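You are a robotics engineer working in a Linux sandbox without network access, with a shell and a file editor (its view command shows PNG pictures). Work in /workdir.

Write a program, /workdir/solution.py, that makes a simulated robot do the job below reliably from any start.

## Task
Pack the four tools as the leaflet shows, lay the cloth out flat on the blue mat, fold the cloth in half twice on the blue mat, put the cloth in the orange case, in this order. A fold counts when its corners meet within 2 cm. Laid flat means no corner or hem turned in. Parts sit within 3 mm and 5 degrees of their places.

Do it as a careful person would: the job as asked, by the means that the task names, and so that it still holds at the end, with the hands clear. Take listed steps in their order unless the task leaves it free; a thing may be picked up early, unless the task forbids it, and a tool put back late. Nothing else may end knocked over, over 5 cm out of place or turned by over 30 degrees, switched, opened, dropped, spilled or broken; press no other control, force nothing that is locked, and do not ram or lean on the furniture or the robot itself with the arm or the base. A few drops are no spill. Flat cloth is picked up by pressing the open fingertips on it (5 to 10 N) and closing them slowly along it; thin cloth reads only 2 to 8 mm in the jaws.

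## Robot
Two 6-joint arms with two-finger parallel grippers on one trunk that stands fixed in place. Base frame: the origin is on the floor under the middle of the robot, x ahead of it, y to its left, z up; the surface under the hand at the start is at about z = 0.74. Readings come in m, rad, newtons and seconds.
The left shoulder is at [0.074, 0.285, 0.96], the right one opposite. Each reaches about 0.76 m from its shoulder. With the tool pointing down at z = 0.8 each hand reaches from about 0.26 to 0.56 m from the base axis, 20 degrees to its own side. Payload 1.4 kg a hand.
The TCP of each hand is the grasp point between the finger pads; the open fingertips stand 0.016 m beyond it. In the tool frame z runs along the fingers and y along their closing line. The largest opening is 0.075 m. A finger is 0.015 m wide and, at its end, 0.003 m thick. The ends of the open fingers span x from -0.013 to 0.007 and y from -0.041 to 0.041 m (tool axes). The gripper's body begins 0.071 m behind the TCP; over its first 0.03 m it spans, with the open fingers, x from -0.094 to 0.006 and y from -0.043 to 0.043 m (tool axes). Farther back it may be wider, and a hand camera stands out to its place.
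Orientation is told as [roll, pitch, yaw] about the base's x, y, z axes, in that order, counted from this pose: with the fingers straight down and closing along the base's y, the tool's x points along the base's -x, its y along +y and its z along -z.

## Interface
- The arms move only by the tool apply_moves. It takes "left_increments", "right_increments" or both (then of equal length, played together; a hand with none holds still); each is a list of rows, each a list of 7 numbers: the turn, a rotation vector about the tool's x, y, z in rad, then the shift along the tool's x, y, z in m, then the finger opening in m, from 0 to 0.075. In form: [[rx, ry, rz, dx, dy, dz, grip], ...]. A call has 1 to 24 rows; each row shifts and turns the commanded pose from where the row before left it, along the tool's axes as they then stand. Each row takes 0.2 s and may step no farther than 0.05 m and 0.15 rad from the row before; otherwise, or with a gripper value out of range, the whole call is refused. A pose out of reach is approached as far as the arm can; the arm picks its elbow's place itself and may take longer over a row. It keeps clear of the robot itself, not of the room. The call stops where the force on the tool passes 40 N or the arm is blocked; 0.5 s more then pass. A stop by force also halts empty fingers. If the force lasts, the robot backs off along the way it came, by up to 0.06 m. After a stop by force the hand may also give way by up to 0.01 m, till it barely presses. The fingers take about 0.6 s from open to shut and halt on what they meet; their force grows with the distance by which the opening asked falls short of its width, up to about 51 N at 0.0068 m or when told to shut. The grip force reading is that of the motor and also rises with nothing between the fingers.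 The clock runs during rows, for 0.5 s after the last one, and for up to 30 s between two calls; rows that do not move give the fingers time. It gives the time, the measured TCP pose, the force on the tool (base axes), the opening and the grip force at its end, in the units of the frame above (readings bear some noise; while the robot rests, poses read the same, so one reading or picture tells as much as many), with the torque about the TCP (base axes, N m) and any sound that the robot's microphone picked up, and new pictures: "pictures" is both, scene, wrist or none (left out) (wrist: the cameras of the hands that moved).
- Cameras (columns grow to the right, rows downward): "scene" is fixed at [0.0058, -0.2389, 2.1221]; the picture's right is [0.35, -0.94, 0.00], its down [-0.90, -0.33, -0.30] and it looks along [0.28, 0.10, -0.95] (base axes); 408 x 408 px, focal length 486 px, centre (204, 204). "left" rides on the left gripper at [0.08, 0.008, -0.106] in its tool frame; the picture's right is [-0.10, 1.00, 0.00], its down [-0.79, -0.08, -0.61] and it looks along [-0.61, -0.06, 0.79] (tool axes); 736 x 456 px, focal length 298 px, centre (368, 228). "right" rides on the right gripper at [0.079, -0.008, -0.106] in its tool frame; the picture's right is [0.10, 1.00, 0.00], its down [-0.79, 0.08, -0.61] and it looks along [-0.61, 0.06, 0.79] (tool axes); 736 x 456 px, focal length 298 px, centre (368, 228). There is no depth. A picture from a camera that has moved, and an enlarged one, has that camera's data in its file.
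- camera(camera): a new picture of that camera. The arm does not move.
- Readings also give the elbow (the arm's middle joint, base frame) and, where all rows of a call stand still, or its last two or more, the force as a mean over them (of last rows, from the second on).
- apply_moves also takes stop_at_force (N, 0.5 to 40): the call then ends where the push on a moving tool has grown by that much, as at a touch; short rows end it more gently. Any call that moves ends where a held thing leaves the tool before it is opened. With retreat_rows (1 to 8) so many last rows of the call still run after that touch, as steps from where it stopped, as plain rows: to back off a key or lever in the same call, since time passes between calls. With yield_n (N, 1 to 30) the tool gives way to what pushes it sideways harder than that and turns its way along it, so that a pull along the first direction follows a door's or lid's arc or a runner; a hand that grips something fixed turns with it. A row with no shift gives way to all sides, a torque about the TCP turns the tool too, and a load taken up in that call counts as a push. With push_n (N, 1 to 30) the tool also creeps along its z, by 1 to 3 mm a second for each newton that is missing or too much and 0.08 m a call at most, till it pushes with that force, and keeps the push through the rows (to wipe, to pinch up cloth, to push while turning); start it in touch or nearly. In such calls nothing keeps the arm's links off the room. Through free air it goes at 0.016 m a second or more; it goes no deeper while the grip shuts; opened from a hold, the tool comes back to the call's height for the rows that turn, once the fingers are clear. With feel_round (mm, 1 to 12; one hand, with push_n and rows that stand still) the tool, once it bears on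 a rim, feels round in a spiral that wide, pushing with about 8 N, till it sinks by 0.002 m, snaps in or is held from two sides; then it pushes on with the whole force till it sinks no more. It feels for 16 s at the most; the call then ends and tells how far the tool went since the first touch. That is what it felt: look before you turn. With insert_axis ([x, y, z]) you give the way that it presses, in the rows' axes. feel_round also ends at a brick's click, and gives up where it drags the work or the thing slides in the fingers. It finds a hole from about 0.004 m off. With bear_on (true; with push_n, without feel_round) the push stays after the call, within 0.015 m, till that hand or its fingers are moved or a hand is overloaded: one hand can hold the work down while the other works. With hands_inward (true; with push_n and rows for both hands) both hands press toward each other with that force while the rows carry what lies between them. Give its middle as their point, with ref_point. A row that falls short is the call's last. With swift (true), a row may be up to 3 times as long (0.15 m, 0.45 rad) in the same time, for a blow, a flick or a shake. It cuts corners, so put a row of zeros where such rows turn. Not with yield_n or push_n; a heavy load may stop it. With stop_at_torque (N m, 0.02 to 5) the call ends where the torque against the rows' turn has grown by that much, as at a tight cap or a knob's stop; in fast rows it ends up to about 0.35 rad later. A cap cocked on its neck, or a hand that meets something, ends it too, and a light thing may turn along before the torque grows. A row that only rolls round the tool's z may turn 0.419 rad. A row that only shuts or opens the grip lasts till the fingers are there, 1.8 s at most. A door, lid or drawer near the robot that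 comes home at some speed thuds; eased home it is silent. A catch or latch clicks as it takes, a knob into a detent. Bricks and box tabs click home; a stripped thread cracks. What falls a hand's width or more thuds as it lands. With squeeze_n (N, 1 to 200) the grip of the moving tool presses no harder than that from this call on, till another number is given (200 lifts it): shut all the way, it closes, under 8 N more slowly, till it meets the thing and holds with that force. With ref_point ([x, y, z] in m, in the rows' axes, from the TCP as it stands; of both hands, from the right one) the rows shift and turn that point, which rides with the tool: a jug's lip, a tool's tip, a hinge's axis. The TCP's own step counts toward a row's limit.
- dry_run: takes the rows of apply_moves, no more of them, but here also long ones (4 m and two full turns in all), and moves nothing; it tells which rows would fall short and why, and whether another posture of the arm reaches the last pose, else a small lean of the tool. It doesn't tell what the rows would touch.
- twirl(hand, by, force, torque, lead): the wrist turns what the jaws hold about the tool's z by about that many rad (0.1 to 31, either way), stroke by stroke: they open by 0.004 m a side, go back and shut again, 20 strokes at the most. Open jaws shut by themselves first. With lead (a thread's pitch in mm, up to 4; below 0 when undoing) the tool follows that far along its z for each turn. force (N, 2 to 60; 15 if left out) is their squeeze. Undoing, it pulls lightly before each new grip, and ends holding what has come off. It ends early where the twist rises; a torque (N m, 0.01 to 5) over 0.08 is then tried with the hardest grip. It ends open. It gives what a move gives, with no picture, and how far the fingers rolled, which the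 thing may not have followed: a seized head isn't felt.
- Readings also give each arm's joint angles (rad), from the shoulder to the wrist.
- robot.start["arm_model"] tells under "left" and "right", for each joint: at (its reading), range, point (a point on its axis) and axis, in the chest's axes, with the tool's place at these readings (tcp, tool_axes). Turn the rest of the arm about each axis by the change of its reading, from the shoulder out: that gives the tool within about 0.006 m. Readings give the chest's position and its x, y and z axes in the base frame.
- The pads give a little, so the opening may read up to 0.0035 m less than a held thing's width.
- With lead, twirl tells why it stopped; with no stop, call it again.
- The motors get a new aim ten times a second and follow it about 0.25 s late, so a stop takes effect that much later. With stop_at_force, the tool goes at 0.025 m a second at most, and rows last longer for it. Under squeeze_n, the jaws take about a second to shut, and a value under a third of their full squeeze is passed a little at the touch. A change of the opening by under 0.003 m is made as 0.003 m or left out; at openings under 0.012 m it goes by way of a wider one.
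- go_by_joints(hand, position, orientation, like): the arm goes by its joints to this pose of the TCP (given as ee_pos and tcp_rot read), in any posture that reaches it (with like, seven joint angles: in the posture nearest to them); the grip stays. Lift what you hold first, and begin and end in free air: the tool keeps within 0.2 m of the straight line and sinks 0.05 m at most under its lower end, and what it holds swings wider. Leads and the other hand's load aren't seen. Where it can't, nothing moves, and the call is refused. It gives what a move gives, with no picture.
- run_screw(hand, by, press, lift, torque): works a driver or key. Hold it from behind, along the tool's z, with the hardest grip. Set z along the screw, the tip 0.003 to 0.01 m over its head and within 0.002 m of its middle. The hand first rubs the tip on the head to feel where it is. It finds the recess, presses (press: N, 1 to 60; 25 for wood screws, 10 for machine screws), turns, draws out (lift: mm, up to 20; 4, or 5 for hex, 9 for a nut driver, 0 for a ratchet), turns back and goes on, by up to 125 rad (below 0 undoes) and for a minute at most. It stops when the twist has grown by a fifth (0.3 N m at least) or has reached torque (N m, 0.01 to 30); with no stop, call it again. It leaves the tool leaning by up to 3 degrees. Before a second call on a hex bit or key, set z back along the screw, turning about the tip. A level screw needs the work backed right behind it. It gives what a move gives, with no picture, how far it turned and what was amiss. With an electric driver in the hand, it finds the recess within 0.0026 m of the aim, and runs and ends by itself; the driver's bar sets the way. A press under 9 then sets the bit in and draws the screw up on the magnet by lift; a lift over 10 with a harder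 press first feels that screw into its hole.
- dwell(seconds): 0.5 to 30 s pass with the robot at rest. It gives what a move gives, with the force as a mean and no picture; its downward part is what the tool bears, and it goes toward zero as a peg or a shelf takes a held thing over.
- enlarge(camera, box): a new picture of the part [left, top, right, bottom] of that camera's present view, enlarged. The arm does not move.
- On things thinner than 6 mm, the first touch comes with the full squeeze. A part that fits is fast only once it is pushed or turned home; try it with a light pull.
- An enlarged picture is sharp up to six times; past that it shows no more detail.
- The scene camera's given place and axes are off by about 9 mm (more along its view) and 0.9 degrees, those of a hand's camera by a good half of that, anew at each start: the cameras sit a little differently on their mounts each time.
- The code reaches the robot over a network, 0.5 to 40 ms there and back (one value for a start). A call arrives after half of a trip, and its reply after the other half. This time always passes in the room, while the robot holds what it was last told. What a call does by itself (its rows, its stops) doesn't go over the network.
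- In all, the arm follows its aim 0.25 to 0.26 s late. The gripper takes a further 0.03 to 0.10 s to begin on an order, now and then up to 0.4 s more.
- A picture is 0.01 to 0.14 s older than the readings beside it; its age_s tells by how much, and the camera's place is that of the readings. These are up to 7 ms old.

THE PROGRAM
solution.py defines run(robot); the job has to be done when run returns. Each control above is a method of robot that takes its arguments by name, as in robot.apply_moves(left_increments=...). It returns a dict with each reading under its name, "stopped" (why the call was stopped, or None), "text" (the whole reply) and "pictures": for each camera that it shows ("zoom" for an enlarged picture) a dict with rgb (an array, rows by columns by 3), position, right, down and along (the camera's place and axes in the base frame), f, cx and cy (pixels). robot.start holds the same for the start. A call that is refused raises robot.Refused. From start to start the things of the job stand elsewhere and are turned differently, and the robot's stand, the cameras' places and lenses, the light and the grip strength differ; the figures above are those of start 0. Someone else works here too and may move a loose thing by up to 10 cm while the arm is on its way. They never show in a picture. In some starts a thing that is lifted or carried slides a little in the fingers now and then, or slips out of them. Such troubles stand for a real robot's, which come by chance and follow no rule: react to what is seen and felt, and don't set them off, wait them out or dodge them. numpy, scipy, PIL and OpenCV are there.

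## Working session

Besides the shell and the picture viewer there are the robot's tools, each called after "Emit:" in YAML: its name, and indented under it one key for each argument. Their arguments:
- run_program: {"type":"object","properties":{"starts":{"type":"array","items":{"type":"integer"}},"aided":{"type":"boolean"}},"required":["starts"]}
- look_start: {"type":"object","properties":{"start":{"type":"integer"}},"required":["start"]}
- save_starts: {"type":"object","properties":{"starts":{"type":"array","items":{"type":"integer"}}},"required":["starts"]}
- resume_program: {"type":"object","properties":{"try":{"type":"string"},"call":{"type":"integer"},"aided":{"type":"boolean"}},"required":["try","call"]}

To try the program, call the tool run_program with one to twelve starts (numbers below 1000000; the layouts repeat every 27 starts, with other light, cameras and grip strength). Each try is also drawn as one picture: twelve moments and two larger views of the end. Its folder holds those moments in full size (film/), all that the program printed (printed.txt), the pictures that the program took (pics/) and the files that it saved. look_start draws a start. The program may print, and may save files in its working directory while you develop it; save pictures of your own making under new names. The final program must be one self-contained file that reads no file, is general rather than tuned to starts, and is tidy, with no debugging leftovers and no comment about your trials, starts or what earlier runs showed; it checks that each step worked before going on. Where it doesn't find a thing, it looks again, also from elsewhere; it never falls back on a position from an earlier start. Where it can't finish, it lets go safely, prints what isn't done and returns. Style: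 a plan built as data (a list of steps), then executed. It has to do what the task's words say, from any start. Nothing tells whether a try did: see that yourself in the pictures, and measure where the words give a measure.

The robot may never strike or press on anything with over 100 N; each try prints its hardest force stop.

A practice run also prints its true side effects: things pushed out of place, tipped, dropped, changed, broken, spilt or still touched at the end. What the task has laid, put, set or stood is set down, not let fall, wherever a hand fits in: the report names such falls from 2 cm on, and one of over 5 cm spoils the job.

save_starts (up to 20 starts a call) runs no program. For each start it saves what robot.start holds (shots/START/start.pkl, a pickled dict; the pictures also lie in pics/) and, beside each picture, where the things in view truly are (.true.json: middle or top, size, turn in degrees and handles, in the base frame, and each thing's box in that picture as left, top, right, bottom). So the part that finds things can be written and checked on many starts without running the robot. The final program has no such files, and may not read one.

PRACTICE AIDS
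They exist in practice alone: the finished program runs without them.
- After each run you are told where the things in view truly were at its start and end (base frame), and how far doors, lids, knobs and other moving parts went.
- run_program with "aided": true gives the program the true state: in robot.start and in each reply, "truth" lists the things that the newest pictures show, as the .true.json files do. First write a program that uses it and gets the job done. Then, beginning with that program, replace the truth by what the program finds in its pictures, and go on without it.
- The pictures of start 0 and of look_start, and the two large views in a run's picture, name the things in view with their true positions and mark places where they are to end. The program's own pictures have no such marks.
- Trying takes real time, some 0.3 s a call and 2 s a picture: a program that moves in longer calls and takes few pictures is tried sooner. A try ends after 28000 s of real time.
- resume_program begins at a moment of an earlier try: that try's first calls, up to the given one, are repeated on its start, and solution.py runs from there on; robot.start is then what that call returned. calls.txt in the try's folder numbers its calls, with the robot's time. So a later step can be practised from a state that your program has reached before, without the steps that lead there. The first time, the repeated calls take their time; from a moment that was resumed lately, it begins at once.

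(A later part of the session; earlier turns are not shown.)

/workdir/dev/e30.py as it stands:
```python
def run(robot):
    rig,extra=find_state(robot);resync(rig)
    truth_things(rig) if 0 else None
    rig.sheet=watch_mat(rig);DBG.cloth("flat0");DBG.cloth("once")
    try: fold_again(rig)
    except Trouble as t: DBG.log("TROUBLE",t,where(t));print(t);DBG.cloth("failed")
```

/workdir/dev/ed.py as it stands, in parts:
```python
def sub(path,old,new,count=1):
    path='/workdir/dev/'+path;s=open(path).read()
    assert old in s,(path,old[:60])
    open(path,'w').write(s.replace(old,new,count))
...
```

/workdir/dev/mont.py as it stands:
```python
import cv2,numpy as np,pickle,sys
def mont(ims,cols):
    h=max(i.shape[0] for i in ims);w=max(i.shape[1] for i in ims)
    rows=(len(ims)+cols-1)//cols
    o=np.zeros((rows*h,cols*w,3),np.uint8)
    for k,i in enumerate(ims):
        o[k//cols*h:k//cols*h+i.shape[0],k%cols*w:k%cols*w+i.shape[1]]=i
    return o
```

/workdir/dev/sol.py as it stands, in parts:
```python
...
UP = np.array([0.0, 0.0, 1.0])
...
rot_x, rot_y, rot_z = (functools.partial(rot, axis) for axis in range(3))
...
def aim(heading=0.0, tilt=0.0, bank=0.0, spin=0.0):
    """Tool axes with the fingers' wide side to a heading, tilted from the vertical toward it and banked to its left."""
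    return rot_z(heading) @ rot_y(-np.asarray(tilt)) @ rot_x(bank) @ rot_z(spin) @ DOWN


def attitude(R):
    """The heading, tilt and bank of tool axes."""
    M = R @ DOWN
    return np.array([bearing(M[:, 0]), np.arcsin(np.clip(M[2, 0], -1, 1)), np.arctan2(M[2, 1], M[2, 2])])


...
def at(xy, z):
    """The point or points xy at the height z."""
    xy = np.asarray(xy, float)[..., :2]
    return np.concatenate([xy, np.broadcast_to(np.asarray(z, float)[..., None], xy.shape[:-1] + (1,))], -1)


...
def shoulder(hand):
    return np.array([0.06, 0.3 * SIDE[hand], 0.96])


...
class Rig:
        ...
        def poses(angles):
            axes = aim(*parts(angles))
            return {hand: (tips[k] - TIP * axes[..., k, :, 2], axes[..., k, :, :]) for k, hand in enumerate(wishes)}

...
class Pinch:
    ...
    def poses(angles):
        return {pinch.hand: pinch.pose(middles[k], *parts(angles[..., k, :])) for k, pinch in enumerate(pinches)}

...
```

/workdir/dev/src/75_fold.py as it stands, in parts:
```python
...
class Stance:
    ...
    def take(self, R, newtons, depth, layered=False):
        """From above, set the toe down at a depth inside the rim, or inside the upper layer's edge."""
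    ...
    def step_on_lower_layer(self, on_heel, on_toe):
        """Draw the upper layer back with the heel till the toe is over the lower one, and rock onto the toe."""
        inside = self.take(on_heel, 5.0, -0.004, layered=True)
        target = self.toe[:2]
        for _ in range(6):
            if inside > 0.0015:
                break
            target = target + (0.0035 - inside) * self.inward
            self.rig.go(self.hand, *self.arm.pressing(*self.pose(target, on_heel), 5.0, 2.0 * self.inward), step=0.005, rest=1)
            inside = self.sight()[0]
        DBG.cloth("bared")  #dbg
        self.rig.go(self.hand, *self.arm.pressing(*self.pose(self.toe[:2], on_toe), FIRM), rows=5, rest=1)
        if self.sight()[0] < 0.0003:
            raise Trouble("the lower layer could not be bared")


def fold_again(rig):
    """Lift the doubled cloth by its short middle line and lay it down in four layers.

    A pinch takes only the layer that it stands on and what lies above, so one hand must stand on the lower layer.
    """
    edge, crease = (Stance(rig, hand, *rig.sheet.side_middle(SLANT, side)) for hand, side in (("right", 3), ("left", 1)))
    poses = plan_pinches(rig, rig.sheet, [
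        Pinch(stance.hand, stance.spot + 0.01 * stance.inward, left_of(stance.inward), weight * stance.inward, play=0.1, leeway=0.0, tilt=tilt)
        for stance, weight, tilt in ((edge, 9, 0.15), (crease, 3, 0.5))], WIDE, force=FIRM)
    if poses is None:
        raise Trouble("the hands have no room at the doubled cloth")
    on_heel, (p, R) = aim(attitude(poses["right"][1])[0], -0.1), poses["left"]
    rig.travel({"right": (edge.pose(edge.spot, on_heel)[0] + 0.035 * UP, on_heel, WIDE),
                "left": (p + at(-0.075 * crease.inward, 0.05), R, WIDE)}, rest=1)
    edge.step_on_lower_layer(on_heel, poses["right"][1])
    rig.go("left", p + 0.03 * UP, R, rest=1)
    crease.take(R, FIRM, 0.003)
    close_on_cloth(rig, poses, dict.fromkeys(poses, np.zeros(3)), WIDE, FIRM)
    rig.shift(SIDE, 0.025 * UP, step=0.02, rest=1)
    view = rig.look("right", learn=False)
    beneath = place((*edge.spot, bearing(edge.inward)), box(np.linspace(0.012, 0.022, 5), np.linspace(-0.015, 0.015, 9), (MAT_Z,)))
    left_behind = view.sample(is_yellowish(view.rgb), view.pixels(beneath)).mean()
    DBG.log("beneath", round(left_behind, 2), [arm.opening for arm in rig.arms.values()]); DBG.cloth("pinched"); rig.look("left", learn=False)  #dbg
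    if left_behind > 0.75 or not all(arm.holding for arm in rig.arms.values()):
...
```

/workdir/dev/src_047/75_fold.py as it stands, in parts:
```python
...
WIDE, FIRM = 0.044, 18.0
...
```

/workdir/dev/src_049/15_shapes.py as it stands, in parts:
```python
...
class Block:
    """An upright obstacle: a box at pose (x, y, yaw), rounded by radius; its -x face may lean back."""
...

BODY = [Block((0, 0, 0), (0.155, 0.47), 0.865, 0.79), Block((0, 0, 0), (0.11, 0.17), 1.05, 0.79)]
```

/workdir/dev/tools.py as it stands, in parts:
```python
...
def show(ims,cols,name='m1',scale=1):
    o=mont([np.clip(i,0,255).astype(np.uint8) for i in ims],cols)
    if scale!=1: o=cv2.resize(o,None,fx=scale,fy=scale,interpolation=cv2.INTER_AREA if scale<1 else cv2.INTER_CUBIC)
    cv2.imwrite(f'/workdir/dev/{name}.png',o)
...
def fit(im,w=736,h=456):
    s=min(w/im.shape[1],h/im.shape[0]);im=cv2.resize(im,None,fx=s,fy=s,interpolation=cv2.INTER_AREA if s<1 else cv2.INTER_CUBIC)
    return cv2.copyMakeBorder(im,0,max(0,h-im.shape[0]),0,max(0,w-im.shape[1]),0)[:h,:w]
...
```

View /workdir/runs/051_start3/film.png

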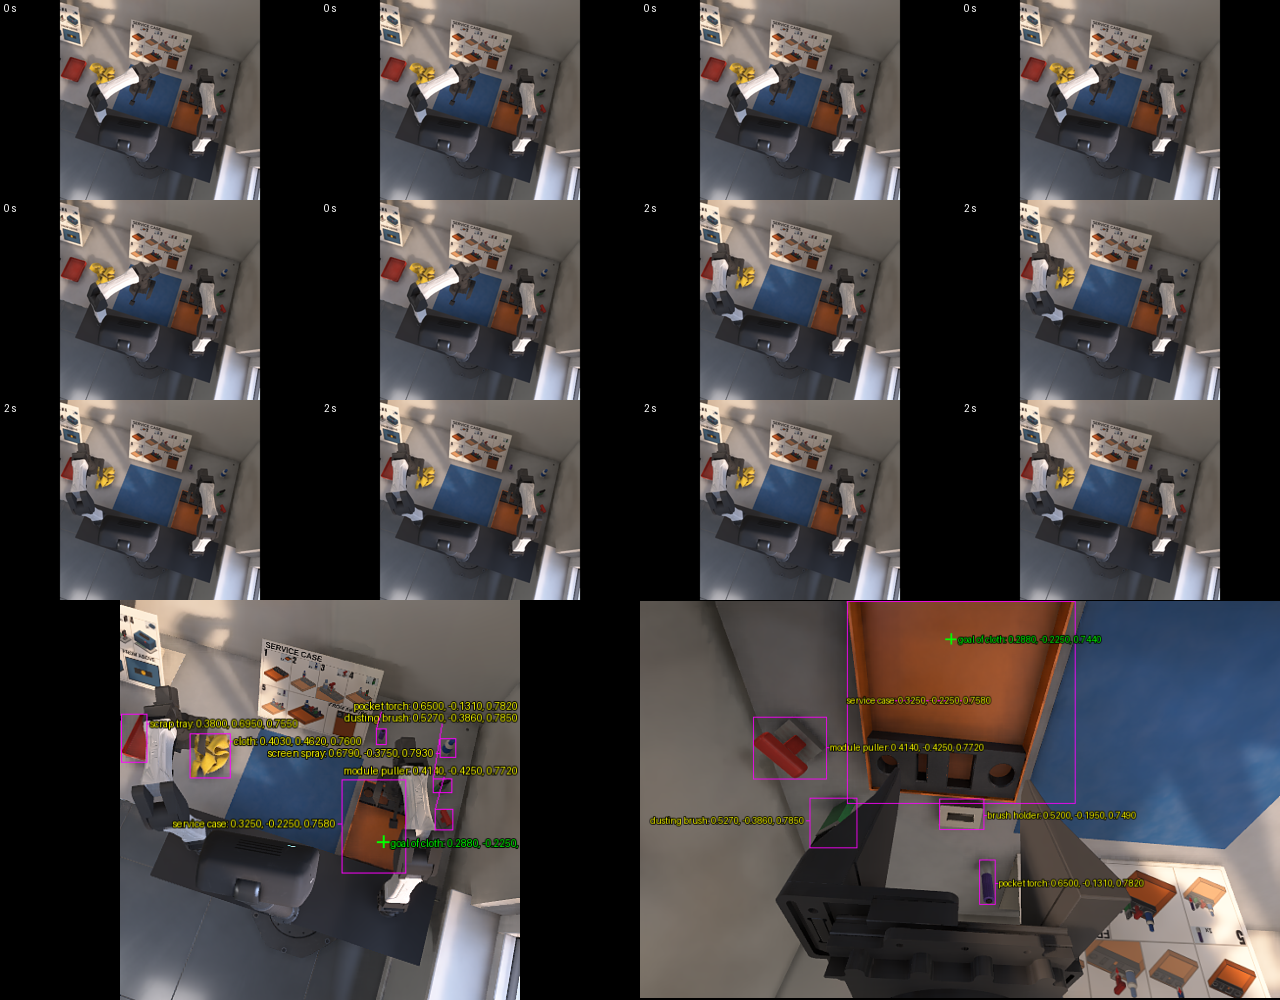

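```bash
cd /workdir/dev; python - <<'E'
from ed import *
sub('src/15_shapes.py','''



BODY = [Block((0, 0, 0), (0.155, 0.47), 0.865, 0.79), Block((0, 0, 0), (0.11, 0.17), 1.05, 0.79)]''','''


BODY = [Block((0, 0, 0), (0.155, 0.47), 0.865, 0.79), Block((0, 0, 0), (0.04, 0.10), 1.04, 0.79, radius=0.05)]''')
E
grep -n "^BODY" src/15_shapes.py; python build.py x0.py e30.py; timeout 300 python mock.py 048_start111:127 2>&1 | tail -5; grep -E "plan|toe" dbg.txt | tail -12 | cut -c1-200; cat src/05_dbg.py | sed -n 1,80p
```

```text
83:BODY = [Block((0, 0, 0), (0.155, 0.47), 0.865, 0.79), Block((0, 0, 0), (0.04, 0.10), 1.04, 0.79, radius=0.05)]
MOCK: out of reach left [0.471 0.191 0.808]
MOCK: out of reach left [0.472 0.19  0.806]
MOCK: out of reach left [0.472 0.19  0.806]
MOCK: out of reach left [0.458 0.169 0.799]
048_start111:127 sim 262 cpu 8
np.set_printoptions(legacy='1.25',suppress=True,linewidth=200)
import pickle as _pickle, time as _time, json as _json
def _freeze(o):
    if isinstance(o,dict): return {k:_freeze(v) for k,v in o.items()}
    if type(o) in(list,tuple): return type(o)(_freeze(v) for v in o)
    if globals().get(type(o).__name__) is type(o) and hasattr(o,'__dict__'): return {'__cls__':type(o).__name__,**_freeze(vars(o))}
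    return o
def _thaw(o):
    if isinstance(o,dict):
        d={k:_thaw(v) for k,v in o.items()}
        if '__cls__' in d:
            c=globals()[d.pop('__cls__')];x=c.__new__(c);vars(x).update(d);return x
        return d
    if type(o) in(list,tuple): return type(o)(_thaw(v) for v in o)
    return o
class _Proxy:
    def __init__(s,r): s._r=r; s.start=r.start; s.Refused=r.Refused
    def __getattr__(s,n):
        f=getattr(s._r,n)
        def g(**k):
            t=_time.time(); r=f(**k); DBG.n+=1; DBG.real+=_time.time()-t
            if r.get('truth'):
                for x in r['truth']: DBG.truth[x['name']]=x
            if 'time_s' in r: DBG.t=r['time_s']
            odd=[f'{a}: {r[a]}' for a in r if 'out of reach' in a or 'sound' in a or 'heard' in a]
            if r.get('stopped'): odd.append('STOP '+r['stopped'])
            if odd and n!='dry_run': DBG.log('!!',*odd)
            return r
        return g
class _Dbg:
    f=None;n=0;t=0;real=0;truth={};k=0;t0=_time.time()
    def start(s,rig):
        s.rig=rig; s.raw=rig.robot; s.scene=getattr(s,'scene',None) or rig.robot.start['pictures']['scene']; rig.robot=_Proxy(rig.robot); s.f=open('dbg.txt','w')
        for x in rig.robot.start.get('truth') or []: s.truth[x['name']]=x
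    def log(s,*a):
        print(f'[{s.n} {s.t:.0f}s {_time.time()-s.t0:.0f}r]',*a,file=s.f,flush=True)
    def view(s,hand,v,pic):
        a=s.rig.arms.get(hand)
        d=dict(hand=hand,n=s.n,p=v.p,R=v.R,f=v.f,centre=v.centre,gain=v.gain,mat=s.rig.mat,truth=dict(s.truth))
        if a: d.update(pose=a.pose,lens=a.lens(),opening=a.opening,q=a.q,model=a.model,poses={h:(b.pose,b.opening) for h,b in s.rig.arms.items()})
        _pickle.dump(d,open(f'v{s.n:04d}.pkl','wb')); v.n=s.n
    def off(s,name,pose):
        t=s.truth.get(name)
        if not t or 'blue mat' not in s.truth: return ''
        p,R=pose;c=np.array([0.037,0,0.018]) if name=='service case' else np.array([0,0,t['size'][2]/2]);m=s.rig.mat;q=p+R@c
        q=place((0,0,-m[2]),q-[m[0],m[1],0])+[*s.truth['blue mat']['top'][:2],0];yaw=np.degrees(bearing(R[:,0])-m[2])-t['yaw']-90*(name!='dusting brush')
        return f"off {np.round((q-t['centre'])*1000,1)} {wrap(yaw,180)*(name[-5:] not in 'spray torch'):.1f}"
    def shape(s,v,shape,pose):
        g=np.indices(v.size//2).reshape(2,-1).T*2.0;m=(shape.beyond(v,g,pose)<0).reshape(v.size//2).T;im=np.clip(v.rgb*1.5,0,255)[::2,::2].copy();im[m&~grown(m,-1)]=255;im[v.blocked[::2,::2]]*=0.5
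        s.image(shape.name[-4:],im)
    def rel(s,name):
        t=s.truth.get(name);c=s.truth.get('service case')
        return f"true {np.round((np.array(t['centre'])-c['centre']+[0.037,0,0.014-t['size'][2]/2])*1000).astype(int)} yaw {t['yaw']} tilt {t['tilt']}" if t and c else ''
    def cloth(s,tag):
        c=s.truth.get('cloth')
        if c: s.log('cloth',tag,(np.array(c['own_corners'])*1000).round().astype(int).tolist(),c['lies_open'],c['top_z'])
    def image(s,name,im):
        cv2.imwrite(f'd{s.n:04d}_{name}.jpg',np.clip(im,0,255).astype(np.uint8)[...,::-1] if im.ndim==3 else np.clip(im,0,255).astype(np.uint8),[cv2.IMWRITE_JPEG_QUALITY,90])
    def begin(s,rig,robot): return rig,0
    def dump(s,name,obj): _pickle.dump(_freeze(obj),open(f'{name}{s.n:04d}.pkl','wb'))
    def checkpoint(s,**extra):
        s.rig.robot.dwell(seconds=0.5)
        st=dict(arms={h:vars(a) for h,a in s.rig.arms.items()},rig={k:v for k,v in vars(s.rig).items() if k not in('robot','arms','reply','sheet')},n=s.n,t=s.t,extra=extra,truth=s.truth,scene=dict(position=s.scene['position']))
        _pickle.dump(_freeze(st),open(f'state{s.n:04d}.pkl','wb')); s.log('checkpoint',s.n,*extra)
    def resume(s,robot,path):
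        st=_thaw(_pickle.load(open(path,'rb')));rig=Rig.__new__(Rig);vars(rig).update(st['rig']);rig.robot=robot;rig.jammed=False;rig.arms={}
        for h,d in st['arms'].items(): rig.arms[h]=Arm.__new__(Arm);rig.arms[h].adrift=False;vars(rig.arms[h]).update(d)
        rig.blocks={k:b if type(b) is list else [b] for k,b in rig.blocks.items()};rig.sheet=None;rig.bumped=False;vars(rig).setdefault('poses',{});rig.packed=set(vars(rig).get('packed',[]));[vars(a).setdefault('load',None) for a in rig.arms.values()]
        s.truth=st['truth'];s.n=st['n'];s.scene=st['scene'];s.start(rig)
        return rig,st['extra']
DBG=_Dbg()

def _guard(f):
    def run(robot):
        try: f(robot)
        except BaseException as e:
            import traceback;DBG.log(traceback.format_exc());print('EXC',repr(e)[:100],[x.lineno for x in traceback.extract_tb(e.__traceback__)])
    return run
def where(e):
    import traceback;return [f'{x.name}:{x.lineno}' for x in traceback.extract_tb(e.__traceback__)][1:]grep: dbg.txt: No such file or directory
```

```bash
cd /workdir/dev; grep -n "chdir\|dbg" mock.py | head; f=$(ls -t mock*/dbg.txt */dbg.txt /tmp/mock*/dbg.txt 2>/dev/null | head -1); echo $f; grep -E "plan|toe|!!|tight|TROUBLE" $f | tail -22 | cut -c1-220
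```

```text
118:    os.makedirs('/tmp/mock',exist_ok=True);os.chdir('/tmp/mock')
/tmp/mock/dbg.txt
[135 226s 2r] plan [[56.0, 16.0], [-124.0, 36.0]] 0.0 0.04
[139 232s 2r] toe right [-6.6 -0.7 -0.8  0.  -0.1] [56. -6.  0.]
[141 233s 2r] toe right [-4.6 -0.3 -0.9  0.  -0.1] [56. -6.  0.]
[143 235s 3r] toe right [18.2 -1.6 -1.   0.  -0.1] [56. -3. -0.]
[145 237s 3r] toe right [10.6 -1.   0.3  0.  -0. ] [56. 15.  0.]
[149 240s 3r] toe left [  1.8 -11.    9.5   0.    0.1] [-122.   37.   -3.]
[151 243s 3r] toe left [ 2.2 -2.8  9.9  0.   0.1] [-122.   37.   -3.]
```

```bash
cd /workdir/dev; grep -n "out of reach" -B6 -A3 mock.py | head -40; sed -n 1,60p /tmp/mock/dbg.txt | cut -c1-200 | tail -32
```

```text
43-        for h,rows in(('left',left_increments),('right',right_increments)):
44-            if rows is None: continue
45-            assert 1<=len(rows)<=24;json.dumps(rows);json.dumps(k)
46-            for r in rows:
47-                assert S.norm(np.array(r[:3]))<=0.15*f and S.norm(np.array(r[3:6]))<=0.05*f and 0<=r[6]<=0.075,r
48-                p,R=s.cmd[h];s.cmd[h]=(p+R@r[3:6],R@S.exp_rot(r[:3]));s.w[h]=r[6]
49:                if S.joint_room(S.inverse(h,*s.cmd[h]))<-0.01: print('MOCK: out of reach',h,np.round(s.cmd[h][0],3))
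50-        s.cloth()
51-        s.t+=0.5+0.2*len(left_increments or right_increments)
52-        return s.reply()
[138 232s 2r] pressed 5.0 {'right': [-0.0, -2.0, -0.0]}
[139 232s 2r] line [3.2, 3.2] 0.0 0.0
[139 232s 2r] toe right [-6.6 -0.7 -0.8  0.  -0.1] [56. -6.  0.]
[140 233s 2r] pressed 5.0 {'right': [-0.0, -2.0, -0.0]}
[141 233s 2r] line [3.2, 3.2] 0.0 0.0
[141 233s 2r] toe right [-4.6 -0.3 -0.9  0.  -0.1] [56. -6.  0.]
[143 235s 3r] line [3.2, 3.2] 0.0 0.0
[143 235s 3r] toe right [18.2 -1.6 -1.   0.  -0.1] [56. -3. -0.]
[143 235s 3r] cloth bared [[458, -81, 744], [546, 45, 744], [294, 221, 744], [206, 95, 744]] 0.51 0.755
[145 237s 3r] line [3.2, 3.2] 0.0 0.0
[145 237s 3r] toe right [10.6 -1.   0.3  0.  -0. ] [56. 15.  0.]
[147 238s 3r] line [3.2, 3.2] 0.003 0.0
[148 240s 3r] pressed 18.0 {'left': [-10.0, 3.0, -0.0]}
[149 240s 3r] line [3.2, 3.2] 0.0 0.0
[149 240s 3r] toe left [  1.8 -11.    9.5   0.    0.1] [-122.   37.   -3.]
[150 243s 3r] pressed 18.0 {'left': [-10.0, 3.0, -0.0]}
[151 243s 3r] line [3.2, 3.2] 0.0 0.0
[151 243s 3r] toe left [ 2.2 -2.8  9.9  0.   0.1] [-122.   37.   -3.]
[152 244s 3r] shut {'right': (0.002, [-4.0, -4.0, -0.0]), 'left': (0.002, [-10.0, 3.0, -0.0])}
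[154 245s 3r] beneath 0.0 [0.002, 0.002]
[154 245s 3r] cloth pinched [[458, -81, 744], [546, 45, 744], [294, 221, 744], [206, 95, 744]] 0.51 0.755
[156 249s 4r] cloth hung [[458, -81, 744], [546, 45, 744], [294, 221, 744], [206, 95, 744]] 0.51 0.755
[157 252s 5r] cloth laid [[458, -81, 744], [546, 45, 744], [294, 221, 744], [206, 95, 744]] 0.51 0.755
[159 255s 7r] travel ['left', 'right'] 0.75 0.003 0.019
[161 258s 7r] register left False [0. 0. 0.] [0. 0. 0.]
[162 258s 7r] register right False [0. 0. 0.] [0. 0. 0.]
[162 258s 7r] travel ['left', 'right'] 0.0 0.018 0.039
[164 261s 7r] register left True [-0.1  0.5 -0.1] [0.18 0.08 0.41]
[165 261s 8r] register right True [-0.3  2.1 -2.4] [0.06 0.03 0.37]
[165 261s 8r] cloth twice [[246, 122, 744], [334, -4, 744], [461, 84, 744], [372, 210, 744]] 0.51 0.755
[166 262s 8r] checkpoint 166 sheet_views
[166 262s 8r] sides [148 149 147 149] [-2 -2 -2 -1] [3 3 4 3] 0.243 [0.353 0.105]
```

```bash
cd /workdir/dev; python - <<'E'
from ed import *
sub('src/75_fold.py','''    on_heel, (p, R) = aim(attitude(poses["right"][1])[0], -0.1), poses["left"]
''','''    on_heel, (p, R), aside = aim(attitude(poses["right"][1])[0], -0.1), poses["left"], rot_z(0.2)
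''')
sub('src/75_fold.py','''(p + at(-0.075 * crease.inward, 0.05), R, WIDE)}''','''(shoulder("left") + aside @ (p - shoulder("left")) + 0.05 * UP, aside @ R, WIDE)}''')
E
python build.py x0.py e30.py; timeout 300 python mock.py 048_start111:127 2>&1 | tail -3
```

```text
/runs/048_start111/state0127.pkl
048_start111:127 sim 261 cpu 8
```

Emit:
resume_program:
  try: "048_start111"
  call: 127
  aided: true

```text
start 111: the program ran to its end; ended at 252 s after 29 calls; force stops 0; side effects: screen cloth is still touched; picture: runs/052_start111/film.png
truly, at the start (base frame, m): screen spray middle [0.679, -0.375, 0.793], turned 37.0 degrees; module puller middle [0.414, -0.425, 0.772], turned -51.0 degrees; dusting brush middle [0.527, -0.386, 0.785], turned 127.0 degrees; pocket torch middle [0.65, -0.131, 0.782], turned -123.0 degrees; cloth middle [0.403, 0.462, 0.76], its own corners [[0.29, 0.493, 0.741], [0.358, 0.43, 0.741], [0.481, 0.433, 0.741], [0.425, 0.594, 0.751]], 25% lying open; blue mat top [0.36, 0.11, 0.742], turned -90.0 degrees; orange case top [0.288, -0.225, 0.744], turned -90.0 degrees; service case middle [0.325, -0.225, 0.758], turned -90.0 degrees; brush holder middle [0.52, -0.195, 0.749], turned -90.0 degrees; case leaflet middle [0.704, 0.135, 0.873], turned -89.0 degrees
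truly, at the end (base frame, m): screen spray middle [0.679, -0.375, 0.793], turned 37.0 degrees; module puller middle [0.414, -0.425, 0.772], turned -51.0 degrees; dusting brush middle [0.527, -0.386, 0.785], turned 127.0 degrees; cloth middle [0.38, 0.074, 0.748], its own corners [[0.226, 0.091, 0.747], [0.461, -0.055, 0.744], [0.475, -0.061, 0.743], [0.216, 0.102, 0.743]], 45% lying open; blue mat top [0.36, 0.11, 0.742], turned -90.0 degrees; service case middle [0.325, -0.225, 0.758], turned -90.0 degrees; brush holder middle [0.52, -0.195, 0.749], turned -90.0 degrees; case leaflet middle [0.704, 0.135, 0.873], turned -89.0 degrees
/runs/048_start111/state0127.pkl
the doubled cloth could not be pinched
```

```bash
cd /workdir/dev; cut -c1-230 ../runs/052_start111/dbg.txt | grep -v register; ls ../runs/052_start111/pics | tail -22; grep -n "^def " tools.py
```

```text
[129 221s 438r] travel ['left', 'right'] 0.0 0.017 0.038
[132 225s 445r] travel ['left', 'right'] 0.0 0.018 0.039
[135 229s 450r] viewpoint left [0.48 0.16 0.9 ] [0.38 0.07 0.65] 1.0
[135 229s 450r] travel ['left'] 0.0 0.036 0.057
[137 232s 453r] cloth flat0 [[201, 91, 748], [471, -72, 743], [477, -73, 743], [211, 91, 743]] 0.51 0.755
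[137 232s 453r] cloth once [[201, 91, 748], [471, -72, 743], [477, -73, 743], [211, 91, 743]] 0.51 0.755
[137 232s 454r] plan [[59.0, 15.0], [-122.0, 38.0]] 0.0 0.04
[137 232s 454r] travel ['right', 'left'] 0.0 0.004 0.017
[140 239s 460r] line [12.4, 17.2] 0.019 0.008
[141 240s 463r] pressed 5.0 {'right': [1.0, 1.0, 1.0]}
[142 240s 464r] line [12.8, 13.6] 0.03 0.013
[142 240s 464r] toe right [-3.  -0.3  0.3  0.   1.1] [59. -6.  0.]
[144 242s 470r] line [13.2, 18.4] 0.032 0.014
[144 242s 470r] toe right [-2.6 -1.2  4.4  0.   0.9] [59. -6.  0.]
[146 244s 474r] line [4.4, 5.2] 0.037 0.013
[146 244s 474r] toe right [ 2.6 -1.7  4.4  0.   0.7] [59. -6.  0.]
[146 244s 474r] cloth bared [[203, 90, 746], [469, -73, 743], [477, -73, 743], [211, 91, 743]] 0.5 0.755
[148 245s 480r] line [5.2, 4.8] 0.051 0.012
[148 245s 480r] toe right [ 2.2  0.1  1.5  4.8 -1.3] [59. 14. -0.]
[150 247s 486r] line [4.0, 4.0] 0.015 0.005
[151 249s 492r] pressed 18.0 {'left': [0.0, 3.0, -1.0]}
[152 249s 493r] line [7.6, 13.2] 0.031 0.011
[152 249s 493r] toe left [ 4.2 -1.6 -1.5  0.  -0.9] [-122.   37.   -0.]
[153 250s 502r] shut {'right': (0.0062, [-2.0, -0.0, -1.0]), 'left': (0.0021, [-1.0, 0.0, -1.0])}
[155 252s 515r] beneath 1.0 [0.002, 0.0018]
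[155 252s 515r] cloth pinched [[226, 91, 747], [461, -55, 744], [475, -61, 743], [216, 102, 743]] 0.45 0.781
[156 252s 516r] TROUBLE the doubled cloth could not be pinched ['fold_again:2452']
[156 252s 516r] cloth failed [[226, 91, 747], [461, -55, 744], [475, -61, 743], [216, 102, 743]] 0.45 0.781
166_right.json
166_right.png
168_left.json
168_left.png
172_right.json
172_right.png
174_zoom.json
174_zoom.png
176_zoom.json
176_zoom.png
178_zoom.json
178_zoom.png
180_zoom.json
180_zoom.png
182_left.json
182_left.png
184_zoom.json
184_zoom.png
188_right.json
188_right.png
189_left.json
189_left.png
5:def rundir(r): return r if r.startswith('/') else '/workdir/runs/'+r.replace('_s','_start').replace('starttart','start')
6:def picfile(run,n):
8:def viewnums(run): return sorted(int(x[-8:-4]) for x in glob.glob(f'{rundir(run)}/v????.pkl'))
9:def raw(run,n): return cv2.imread(picfile(run,n))
10:def getview(run,n):
14:def show(ims,cols,name='m1',scale=1):
18:def ortho(v,x0,x1,y0,y1,z,res):
21:def fit(im,w=736,h=456):
24:def checkpoints(run): return sorted(int(x[-8:-4]) for x in glob.glob(f'{rundir(run)}/state????.pkl'))
25:def topview(run,n,c=None,half=0.26,res=0.0013,z=0.745):
31:def log(run,pat='.',skip='register|travel|viewp|settle',w=190):
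37:def fullview(run,n):
42:def drawsheet(run,S,n,c=None,half=0.26,res=0.0019,corners=True):
53:def sheets(run): return sorted(int(x[-8:-4]) for x in glob.glob(f'{rundir(run)}/sheet????.pkl'))
54:def sheetpic(run,n,half=0.26,res=0.0019,k=-1):
57:def finalsheets(run):
59:def seqpics(run,n=8,half=0.26,res=0.0024):
65:def brief(run):
77:def brief(run):
92:def runs(k): return sorted((os.path.basename(x) for x in glob.glob(f'/workdir/runs/{k:03d}_*')),key=lambda x:int(x.split('start')[1]))
93:def seg(r,a,b,w=200,skip='register|viewp|settle|travel'):
100:def around(r,k=6,after=1,maxn=2,first=0,pat='TROUBLE',skip='register|viewp|travel'):
106:def merged(V,c=None,half=0.22,res=0.0012,label='',z=0.745,rim=None):
116:def sheetviews(run,c):
118:def statepic(run,c,**k): return merged(sheetviews(run,c),label=f'{run[9:]}@{c}',**k)
120:def crop(v,P,half=0.05,size=200,label=''):
124:def seeing(V,P,r=0.025):
```

```bash
cd /workdir/dev; python - <<'E'
from tools import *
d='/workdir/runs/052_start111/pics/'
ims=[fit(cv2.imread(d+f),600,372) for f in ('174_zoom.png','178_zoom.png','180_zoom.png','184_zoom.png','188_right.png','189_left.png')]
show(ims,2)
E
```

```text
(no output)
```

View /workdir/dev/m1.png

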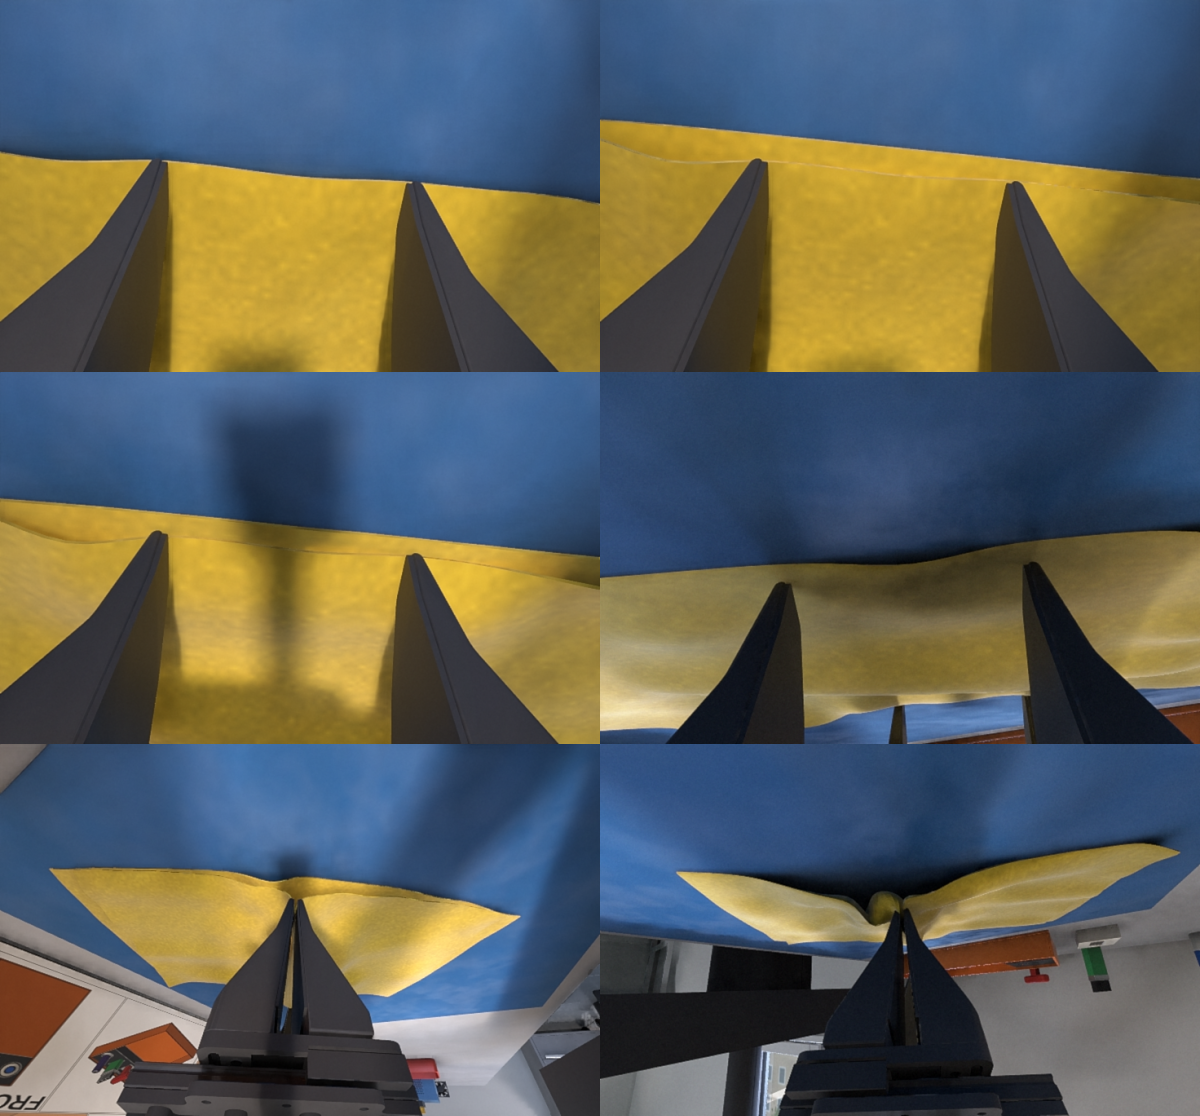

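```bash
cd /workdir/dev; python - <<'E'
from ed import *
sub('src/75_fold.py','self.take(on_heel, 5.0, -0.004, layered=True)','self.take(on_heel, 5.0, -0.0065, layered=True)')
sub('src/75_fold.py','((edge, 9, 0.15), (crease, 3, 0.5))','((edge, 9, 0.3), (crease, 3, 0.5))')
sub('src/75_fold.py','''            if inside > 0.0015:
                break
            target = target + (0.0035 - inside) * self.inward''','''            if inside > 0.002:
                break
            target = target + (0.004 - inside) * self.inward''')
E
python build.py x0.py e30.py
```

```text
(no output)
```

Emit:
resume_program:
  try: "048_start111"
  call: 127
  aided: true

```text
start 111: the program ran to its end; ended at 247 s after 29 calls; force stops 0; side effects: screen cloth is still touched; picture: runs/053_start111/film.png
truly, at the start (base frame, m): screen spray middle [0.679, -0.375, 0.793], turned 37.0 degrees; module puller middle [0.414, -0.425, 0.772], turned -51.0 degrees; dusting brush middle [0.527, -0.386, 0.785], turned 127.0 degrees; pocket torch middle [0.65, -0.131, 0.782], turned -123.0 degrees; cloth middle [0.403, 0.462, 0.76], its own corners [[0.29, 0.493, 0.741], [0.358, 0.43, 0.741], [0.481, 0.433, 0.741], [0.425, 0.594, 0.751]], 25% lying open; blue mat top [0.36, 0.11, 0.742], turned -90.0 degrees; orange case top [0.288, -0.225, 0.744], turned -90.0 degrees; service case middle [0.325, -0.225, 0.758], turned -90.0 degrees; brush holder middle [0.52, -0.195, 0.749], turned -90.0 degrees; case leaflet middle [0.704, 0.135, 0.873], turned -89.0 degrees
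truly, at the end (base frame, m): screen spray middle [0.679, -0.375, 0.793], turned 37.0 degrees; pocket torch middle [0.65, -0.131, 0.782], turned -123.0 degrees; cloth middle [0.376, 0.07, 0.744], its own corners [[0.201, 0.091, 0.748], [0.471, -0.072, 0.743], [0.477, -0.073, 0.743], [0.211, 0.091, 0.743]], 51% lying open; blue mat top [0.36, 0.11, 0.742], turned -90.0 degrees; service case middle [0.325, -0.225, 0.758], turned -90.0 degrees; brush holder middle [0.52, -0.195, 0.749], turned -90.0 degrees; case leaflet middle [0.704, 0.135, 0.873], turned -89.0 degrees
/runs/048_start111/state0127.pkl
the lower layer could not be bared
```

```bash
cd /workdir/dev; cut -c1-230 ../runs/053_start111/dbg.txt | grep -v "register\|travel\|viewp"; ls ../runs/053_start111/pics | grep png | tail -14 | tr '\n' ' '
```

```text
[137 231s 16r] cloth flat0 [[201, 91, 748], [471, -72, 743], [477, -73, 743], [211, 91, 743]] 0.51 0.755
[137 231s 16r] cloth once [[201, 91, 748], [471, -72, 743], [477, -73, 743], [211, 91, 743]] 0.51 0.755
[137 231s 16r] plan [[59.0, 22.0], [-122.0, 31.0]] 0.01 0.01
[140 238s 24r] line [12.4, 17.6] 0.018 0.008
[141 240s 29r] pressed 5.0 {'right': [1.0, 0.0, 1.0]}
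[142 240s 30r] line [14.8, 14.4] 0.03 0.012
[142 240s 30r] toe right [-5.4 -0.9  0.2  0.   0.6] [59. -5. -0.]
[143 241s 37r] !! right hand out of reach, approached as far as the arm can: row 5 (row 5: the arm would meet the other arm; short by 0.005 m and 0.017 rad)
[144 241s 38r] line [14.4, 18.0] 0.032 0.012
[144 241s 38r] toe right [-5.4 -0.8  1.7  0.   0.9] [59. -7.  0.]
[145 242s 42r] !! right hand out of reach, approached as far as the arm can: row 1 (row 1: the arm would meet the other arm; short by 0.005 m and 0.0 rad)
[146 242s 43r] line [14.4, 18.0] 0.031 0.013
[146 242s 43r] toe right [-5.4 -0.8  1.7  0.   0.9] [59. -7.  0.]
[147 243s 46r] !! right hand out of reach, approached as far as the arm can: row 1 (row 1: the arm would meet the other arm; short by 0.005 m and 0.0 rad)
[148 243s 47r] line [14.4, 18.0] 0.032 0.012
[148 243s 47r] toe right [-5.4 -0.8  1.8  0.   0.9] [59. -7.  0.]
[149 244s 51r] !! right hand out of reach, approached as far as the arm can: row 1 (row 1: the arm would meet the other arm; short by 0.005 m and 0.0 rad)
[150 244s 53r] line [14.4, 18.0] 0.031 0.012
[150 244s 53r] toe right [-5.4 -0.8  1.8  0.   0.9] [59. -7.  0.]
[151 244s 57r] !! right hand out of reach, approached as far as the arm can: row 1 (row 1: the arm would meet the other arm; short by 0.005 m and 0.0 rad)
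[152 244s 58r] line [14.4, 18.0] 0.031 0.012
[152 244s 58r] toe right [-5.4 -0.8  1.8  0.   0.9] [59. -7.  0.]
[153 245s 61r] !! right hand out of reach, approached as far as the arm can: row 1 (row 1: the arm would meet the other arm; short by 0.005 m and 0.0 rad)
[154 245s 62r] line [14.4, 18.0] 0.031 0.012
[154 245s 62r] toe right [-5.4 -0.8  1.8  0.   0.9] [59. -7.  0.]
[154 245s 62r] cloth bared [[201, 91, 748], [471, -72, 743], [477, -73, 743], [211, 91, 743]] 0.51 0.755
[156 247s 71r] line [18.0, 18.0] 0.023 0.01
[156 247s 71r] toe right [-8.2  1.8 -0.3  0.  -2.3] [58. 21.  0.]
[156 247s 71r] TROUBLE the lower layer could not be bared ['fold_again:2442', 'step_on_lower_layer:2425']
[156 247s 71r] cloth failed [[201, 91, 748], [471, -72, 743], [477, -73, 743], [211, 91, 743]] 0.51 0.755
162_left.png 163_right.png 165_left.png 166_right.png 169_left.png 172_right.png 174_zoom.png 176_zoom.png 178_zoom.png 180_zoom.png 183_zoom.png 185_zoom.png 187_zoom.png 189_zoom.png 
```

```bash
cd /workdir/dev; sed -i 's/poses\["left"\], rot_z(0.2)/poses["left"], rot_z(0.4)/; s/rig.go("left", p + 0.03 \* UP, R, rest=1)/rig.trace([{"left": (p + height * UP, R, None)} for height in (0.05, 0.03)], rest=1)/' src/75_fold.py; python build.py x0.py e30.py
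```

```text
(no output)
```

Emit:
resume_program:
  try: "048_start111"
  call: 127
  aided: true

```text
start 111: the program ran to its end; ended at 272 s after 39 calls; force stops 0; side effects: none; picture: runs/054_start111/film.png
truly, at the start (base frame, m): screen spray middle [0.679, -0.375, 0.793], turned 37.0 degrees; module puller middle [0.414, -0.425, 0.772], turned -51.0 degrees; dusting brush middle [0.527, -0.386, 0.785], turned 127.0 degrees; pocket torch middle [0.65, -0.131, 0.782], turned -123.0 degrees; cloth middle [0.403, 0.462, 0.76], its own corners [[0.29, 0.493, 0.741], [0.358, 0.43, 0.741], [0.481, 0.433, 0.741], [0.425, 0.594, 0.751]], 25% lying open; blue mat top [0.36, 0.11, 0.742], turned -90.0 degrees; orange case top [0.288, -0.225, 0.744], turned -90.0 degrees; service case middle [0.325, -0.225, 0.758], turned -90.0 degrees; brush holder middle [0.52, -0.195, 0.749], turned -90.0 degrees; case leaflet middle [0.704, 0.135, 0.873], turned -89.0 degrees
truly, at the end (base frame, m): screen spray middle [0.679, -0.375, 0.793], turned 37.0 degrees; module puller middle [0.414, -0.425, 0.772], turned -51.0 degrees; dusting brush middle [0.527, -0.386, 0.785], turned 127.0 degrees; pocket torch middle [0.65, -0.131, 0.782], turned -123.0 degrees; cloth middle [0.371, 0.102, 0.746], its own corners [[0.274, 0.134, 0.744], [0.274, 0.112, 0.743], [0.261, 0.117, 0.744], [0.273, 0.134, 0.743]], 26% lying open; blue mat top [0.36, 0.11, 0.742], turned -90.0 degrees; orange case top [0.288, -0.225, 0.744], turned -90.0 degrees; service case middle [0.325, -0.225, 0.758], turned -90.0 degrees; brush holder middle [0.52, -0.195, 0.749], turned -90.0 degrees; case leaflet middle [0.704, 0.135, 0.873], turned -89.0 degrees
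/runs/048_start111/state0127.pkl
the fold is not neat
```

```bash
cd /workdir/dev; cut -c1-230 ../runs/054_start111/dbg.txt | grep -v "register\|travel\|viewp"; ls ../runs/054_start111/pics | grep png | tail -14 | tr '\n' ' '
```

```text
[137 231s 18r] cloth flat0 [[201, 91, 748], [471, -72, 743], [477, -73, 743], [211, 91, 743]] 0.51 0.755
[137 231s 18r] cloth once [[201, 91, 748], [471, -72, 743], [477, -73, 743], [211, 91, 743]] 0.51 0.755
[137 231s 18r] plan [[59.0, 22.0], [-122.0, 31.0]] 0.01 0.01
[139 237s 26r] line [12.8, 16.0] 0.018 0.007
[140 239s 29r] pressed 5.0 {'right': [2.0, -0.0, 1.0]}
[141 239s 30r] line [14.8, 18.4] 0.03 0.012
[141 239s 30r] toe right [-5.4 -1.8  0.5  0.   0.7] [59. -5.  0.]
[143 240s 37r] line [14.0, 18.0] 0.031 0.013
[143 240s 37r] toe right [-3.4 -2.   4.5  0.   0.7] [59. -6.  0.]
[145 242s 43r] line [6.8, 8.8] 0.04 0.013
[145 242s 43r] toe right [ 3.8 -3.3  4.9  0.   0.7] [59. -6.  0.]
[145 242s 43r] cloth bared [[205, 89, 746], [468, -71, 743], [477, -73, 743], [211, 91, 743]] 0.5 0.758
[147 243s 50r] line [8.4, 8.0] 0.053 0.017
[147 243s 50r] toe right [ 3.4 -0.8  1.1  8.  -1.7] [59. 21.  0.]
[149 245s 58r] line [3.2, 3.6] 0.016 0.006
[150 247s 65r] pressed 18.0 {'left': [-1.0, 2.0, -1.0]}
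[151 247s 66r] line [3.2, 3.6] 0.028 0.011
[151 247s 66r] toe left [ 4.6 -2.6 -1.9  0.  -0.9] [-122.   31.   -1.]
[152 249s 74r] shut {'right': (0.003, [-3.0, 0.0, -2.0]), 'left': (0.0064, [-3.0, -1.0, -1.0])}
[154 251s 84r] beneath 0.21 [0.002, 0.0027]
[154 251s 84r] cloth pinched [[222, 88, 745], [453, -51, 744], [455, -67, 743], [222, 88, 743]] 0.43 0.781
[156 256s 113r] cloth hung [[246, 172, 784], [257, 142, 788], [244, 139, 783], [249, 163, 780]] 0.08 0.941
[157 260s 136r] cloth laid [[275, 136, 744], [274, 114, 743], [260, 118, 744], [273, 136, 743]] 0.24 0.775
[165 271s 161r] cloth twice [[274, 134, 744], [274, 112, 743], [261, 117, 744], [273, 134, 743]] 0.26 0.772
[166 272s 162r] checkpoint 166 sheet_views
[166 272s 162r] sides [137 141 123 169] [-3 -6  4 -6] [ 4 16  3 15] 0.248 [0.357 0.107]
[166 272s 162r] TROUBLE the fold is not neat ['fold_again:2456', 'check_fold:2333']
[166 272s 162r] cloth failed [[274, 134, 744], [274, 112, 743], [261, 117, 744], [273, 134, 743]] 0.26 0.772
169_left.png 171_right.png 173_zoom.png 175_zoom.png 177_zoom.png 179_zoom.png 182_left.png 184_zoom.png 187_right.png 188_left.png 195_left.png 196_right.png 198_left.png 199_right.png 
```

```bash
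cd /workdir/dev; python - <<'E'
from tools import *
d='/workdir/runs/054_start111/pics/'
ims=[fit(cv2.imread(d+f),600,372) for f in ('179_zoom.png','184_zoom.png','187_right.png','188_left.png','195_left.png','199_right.png')]
show(ims,2)
E
```

```text
(no output)
```

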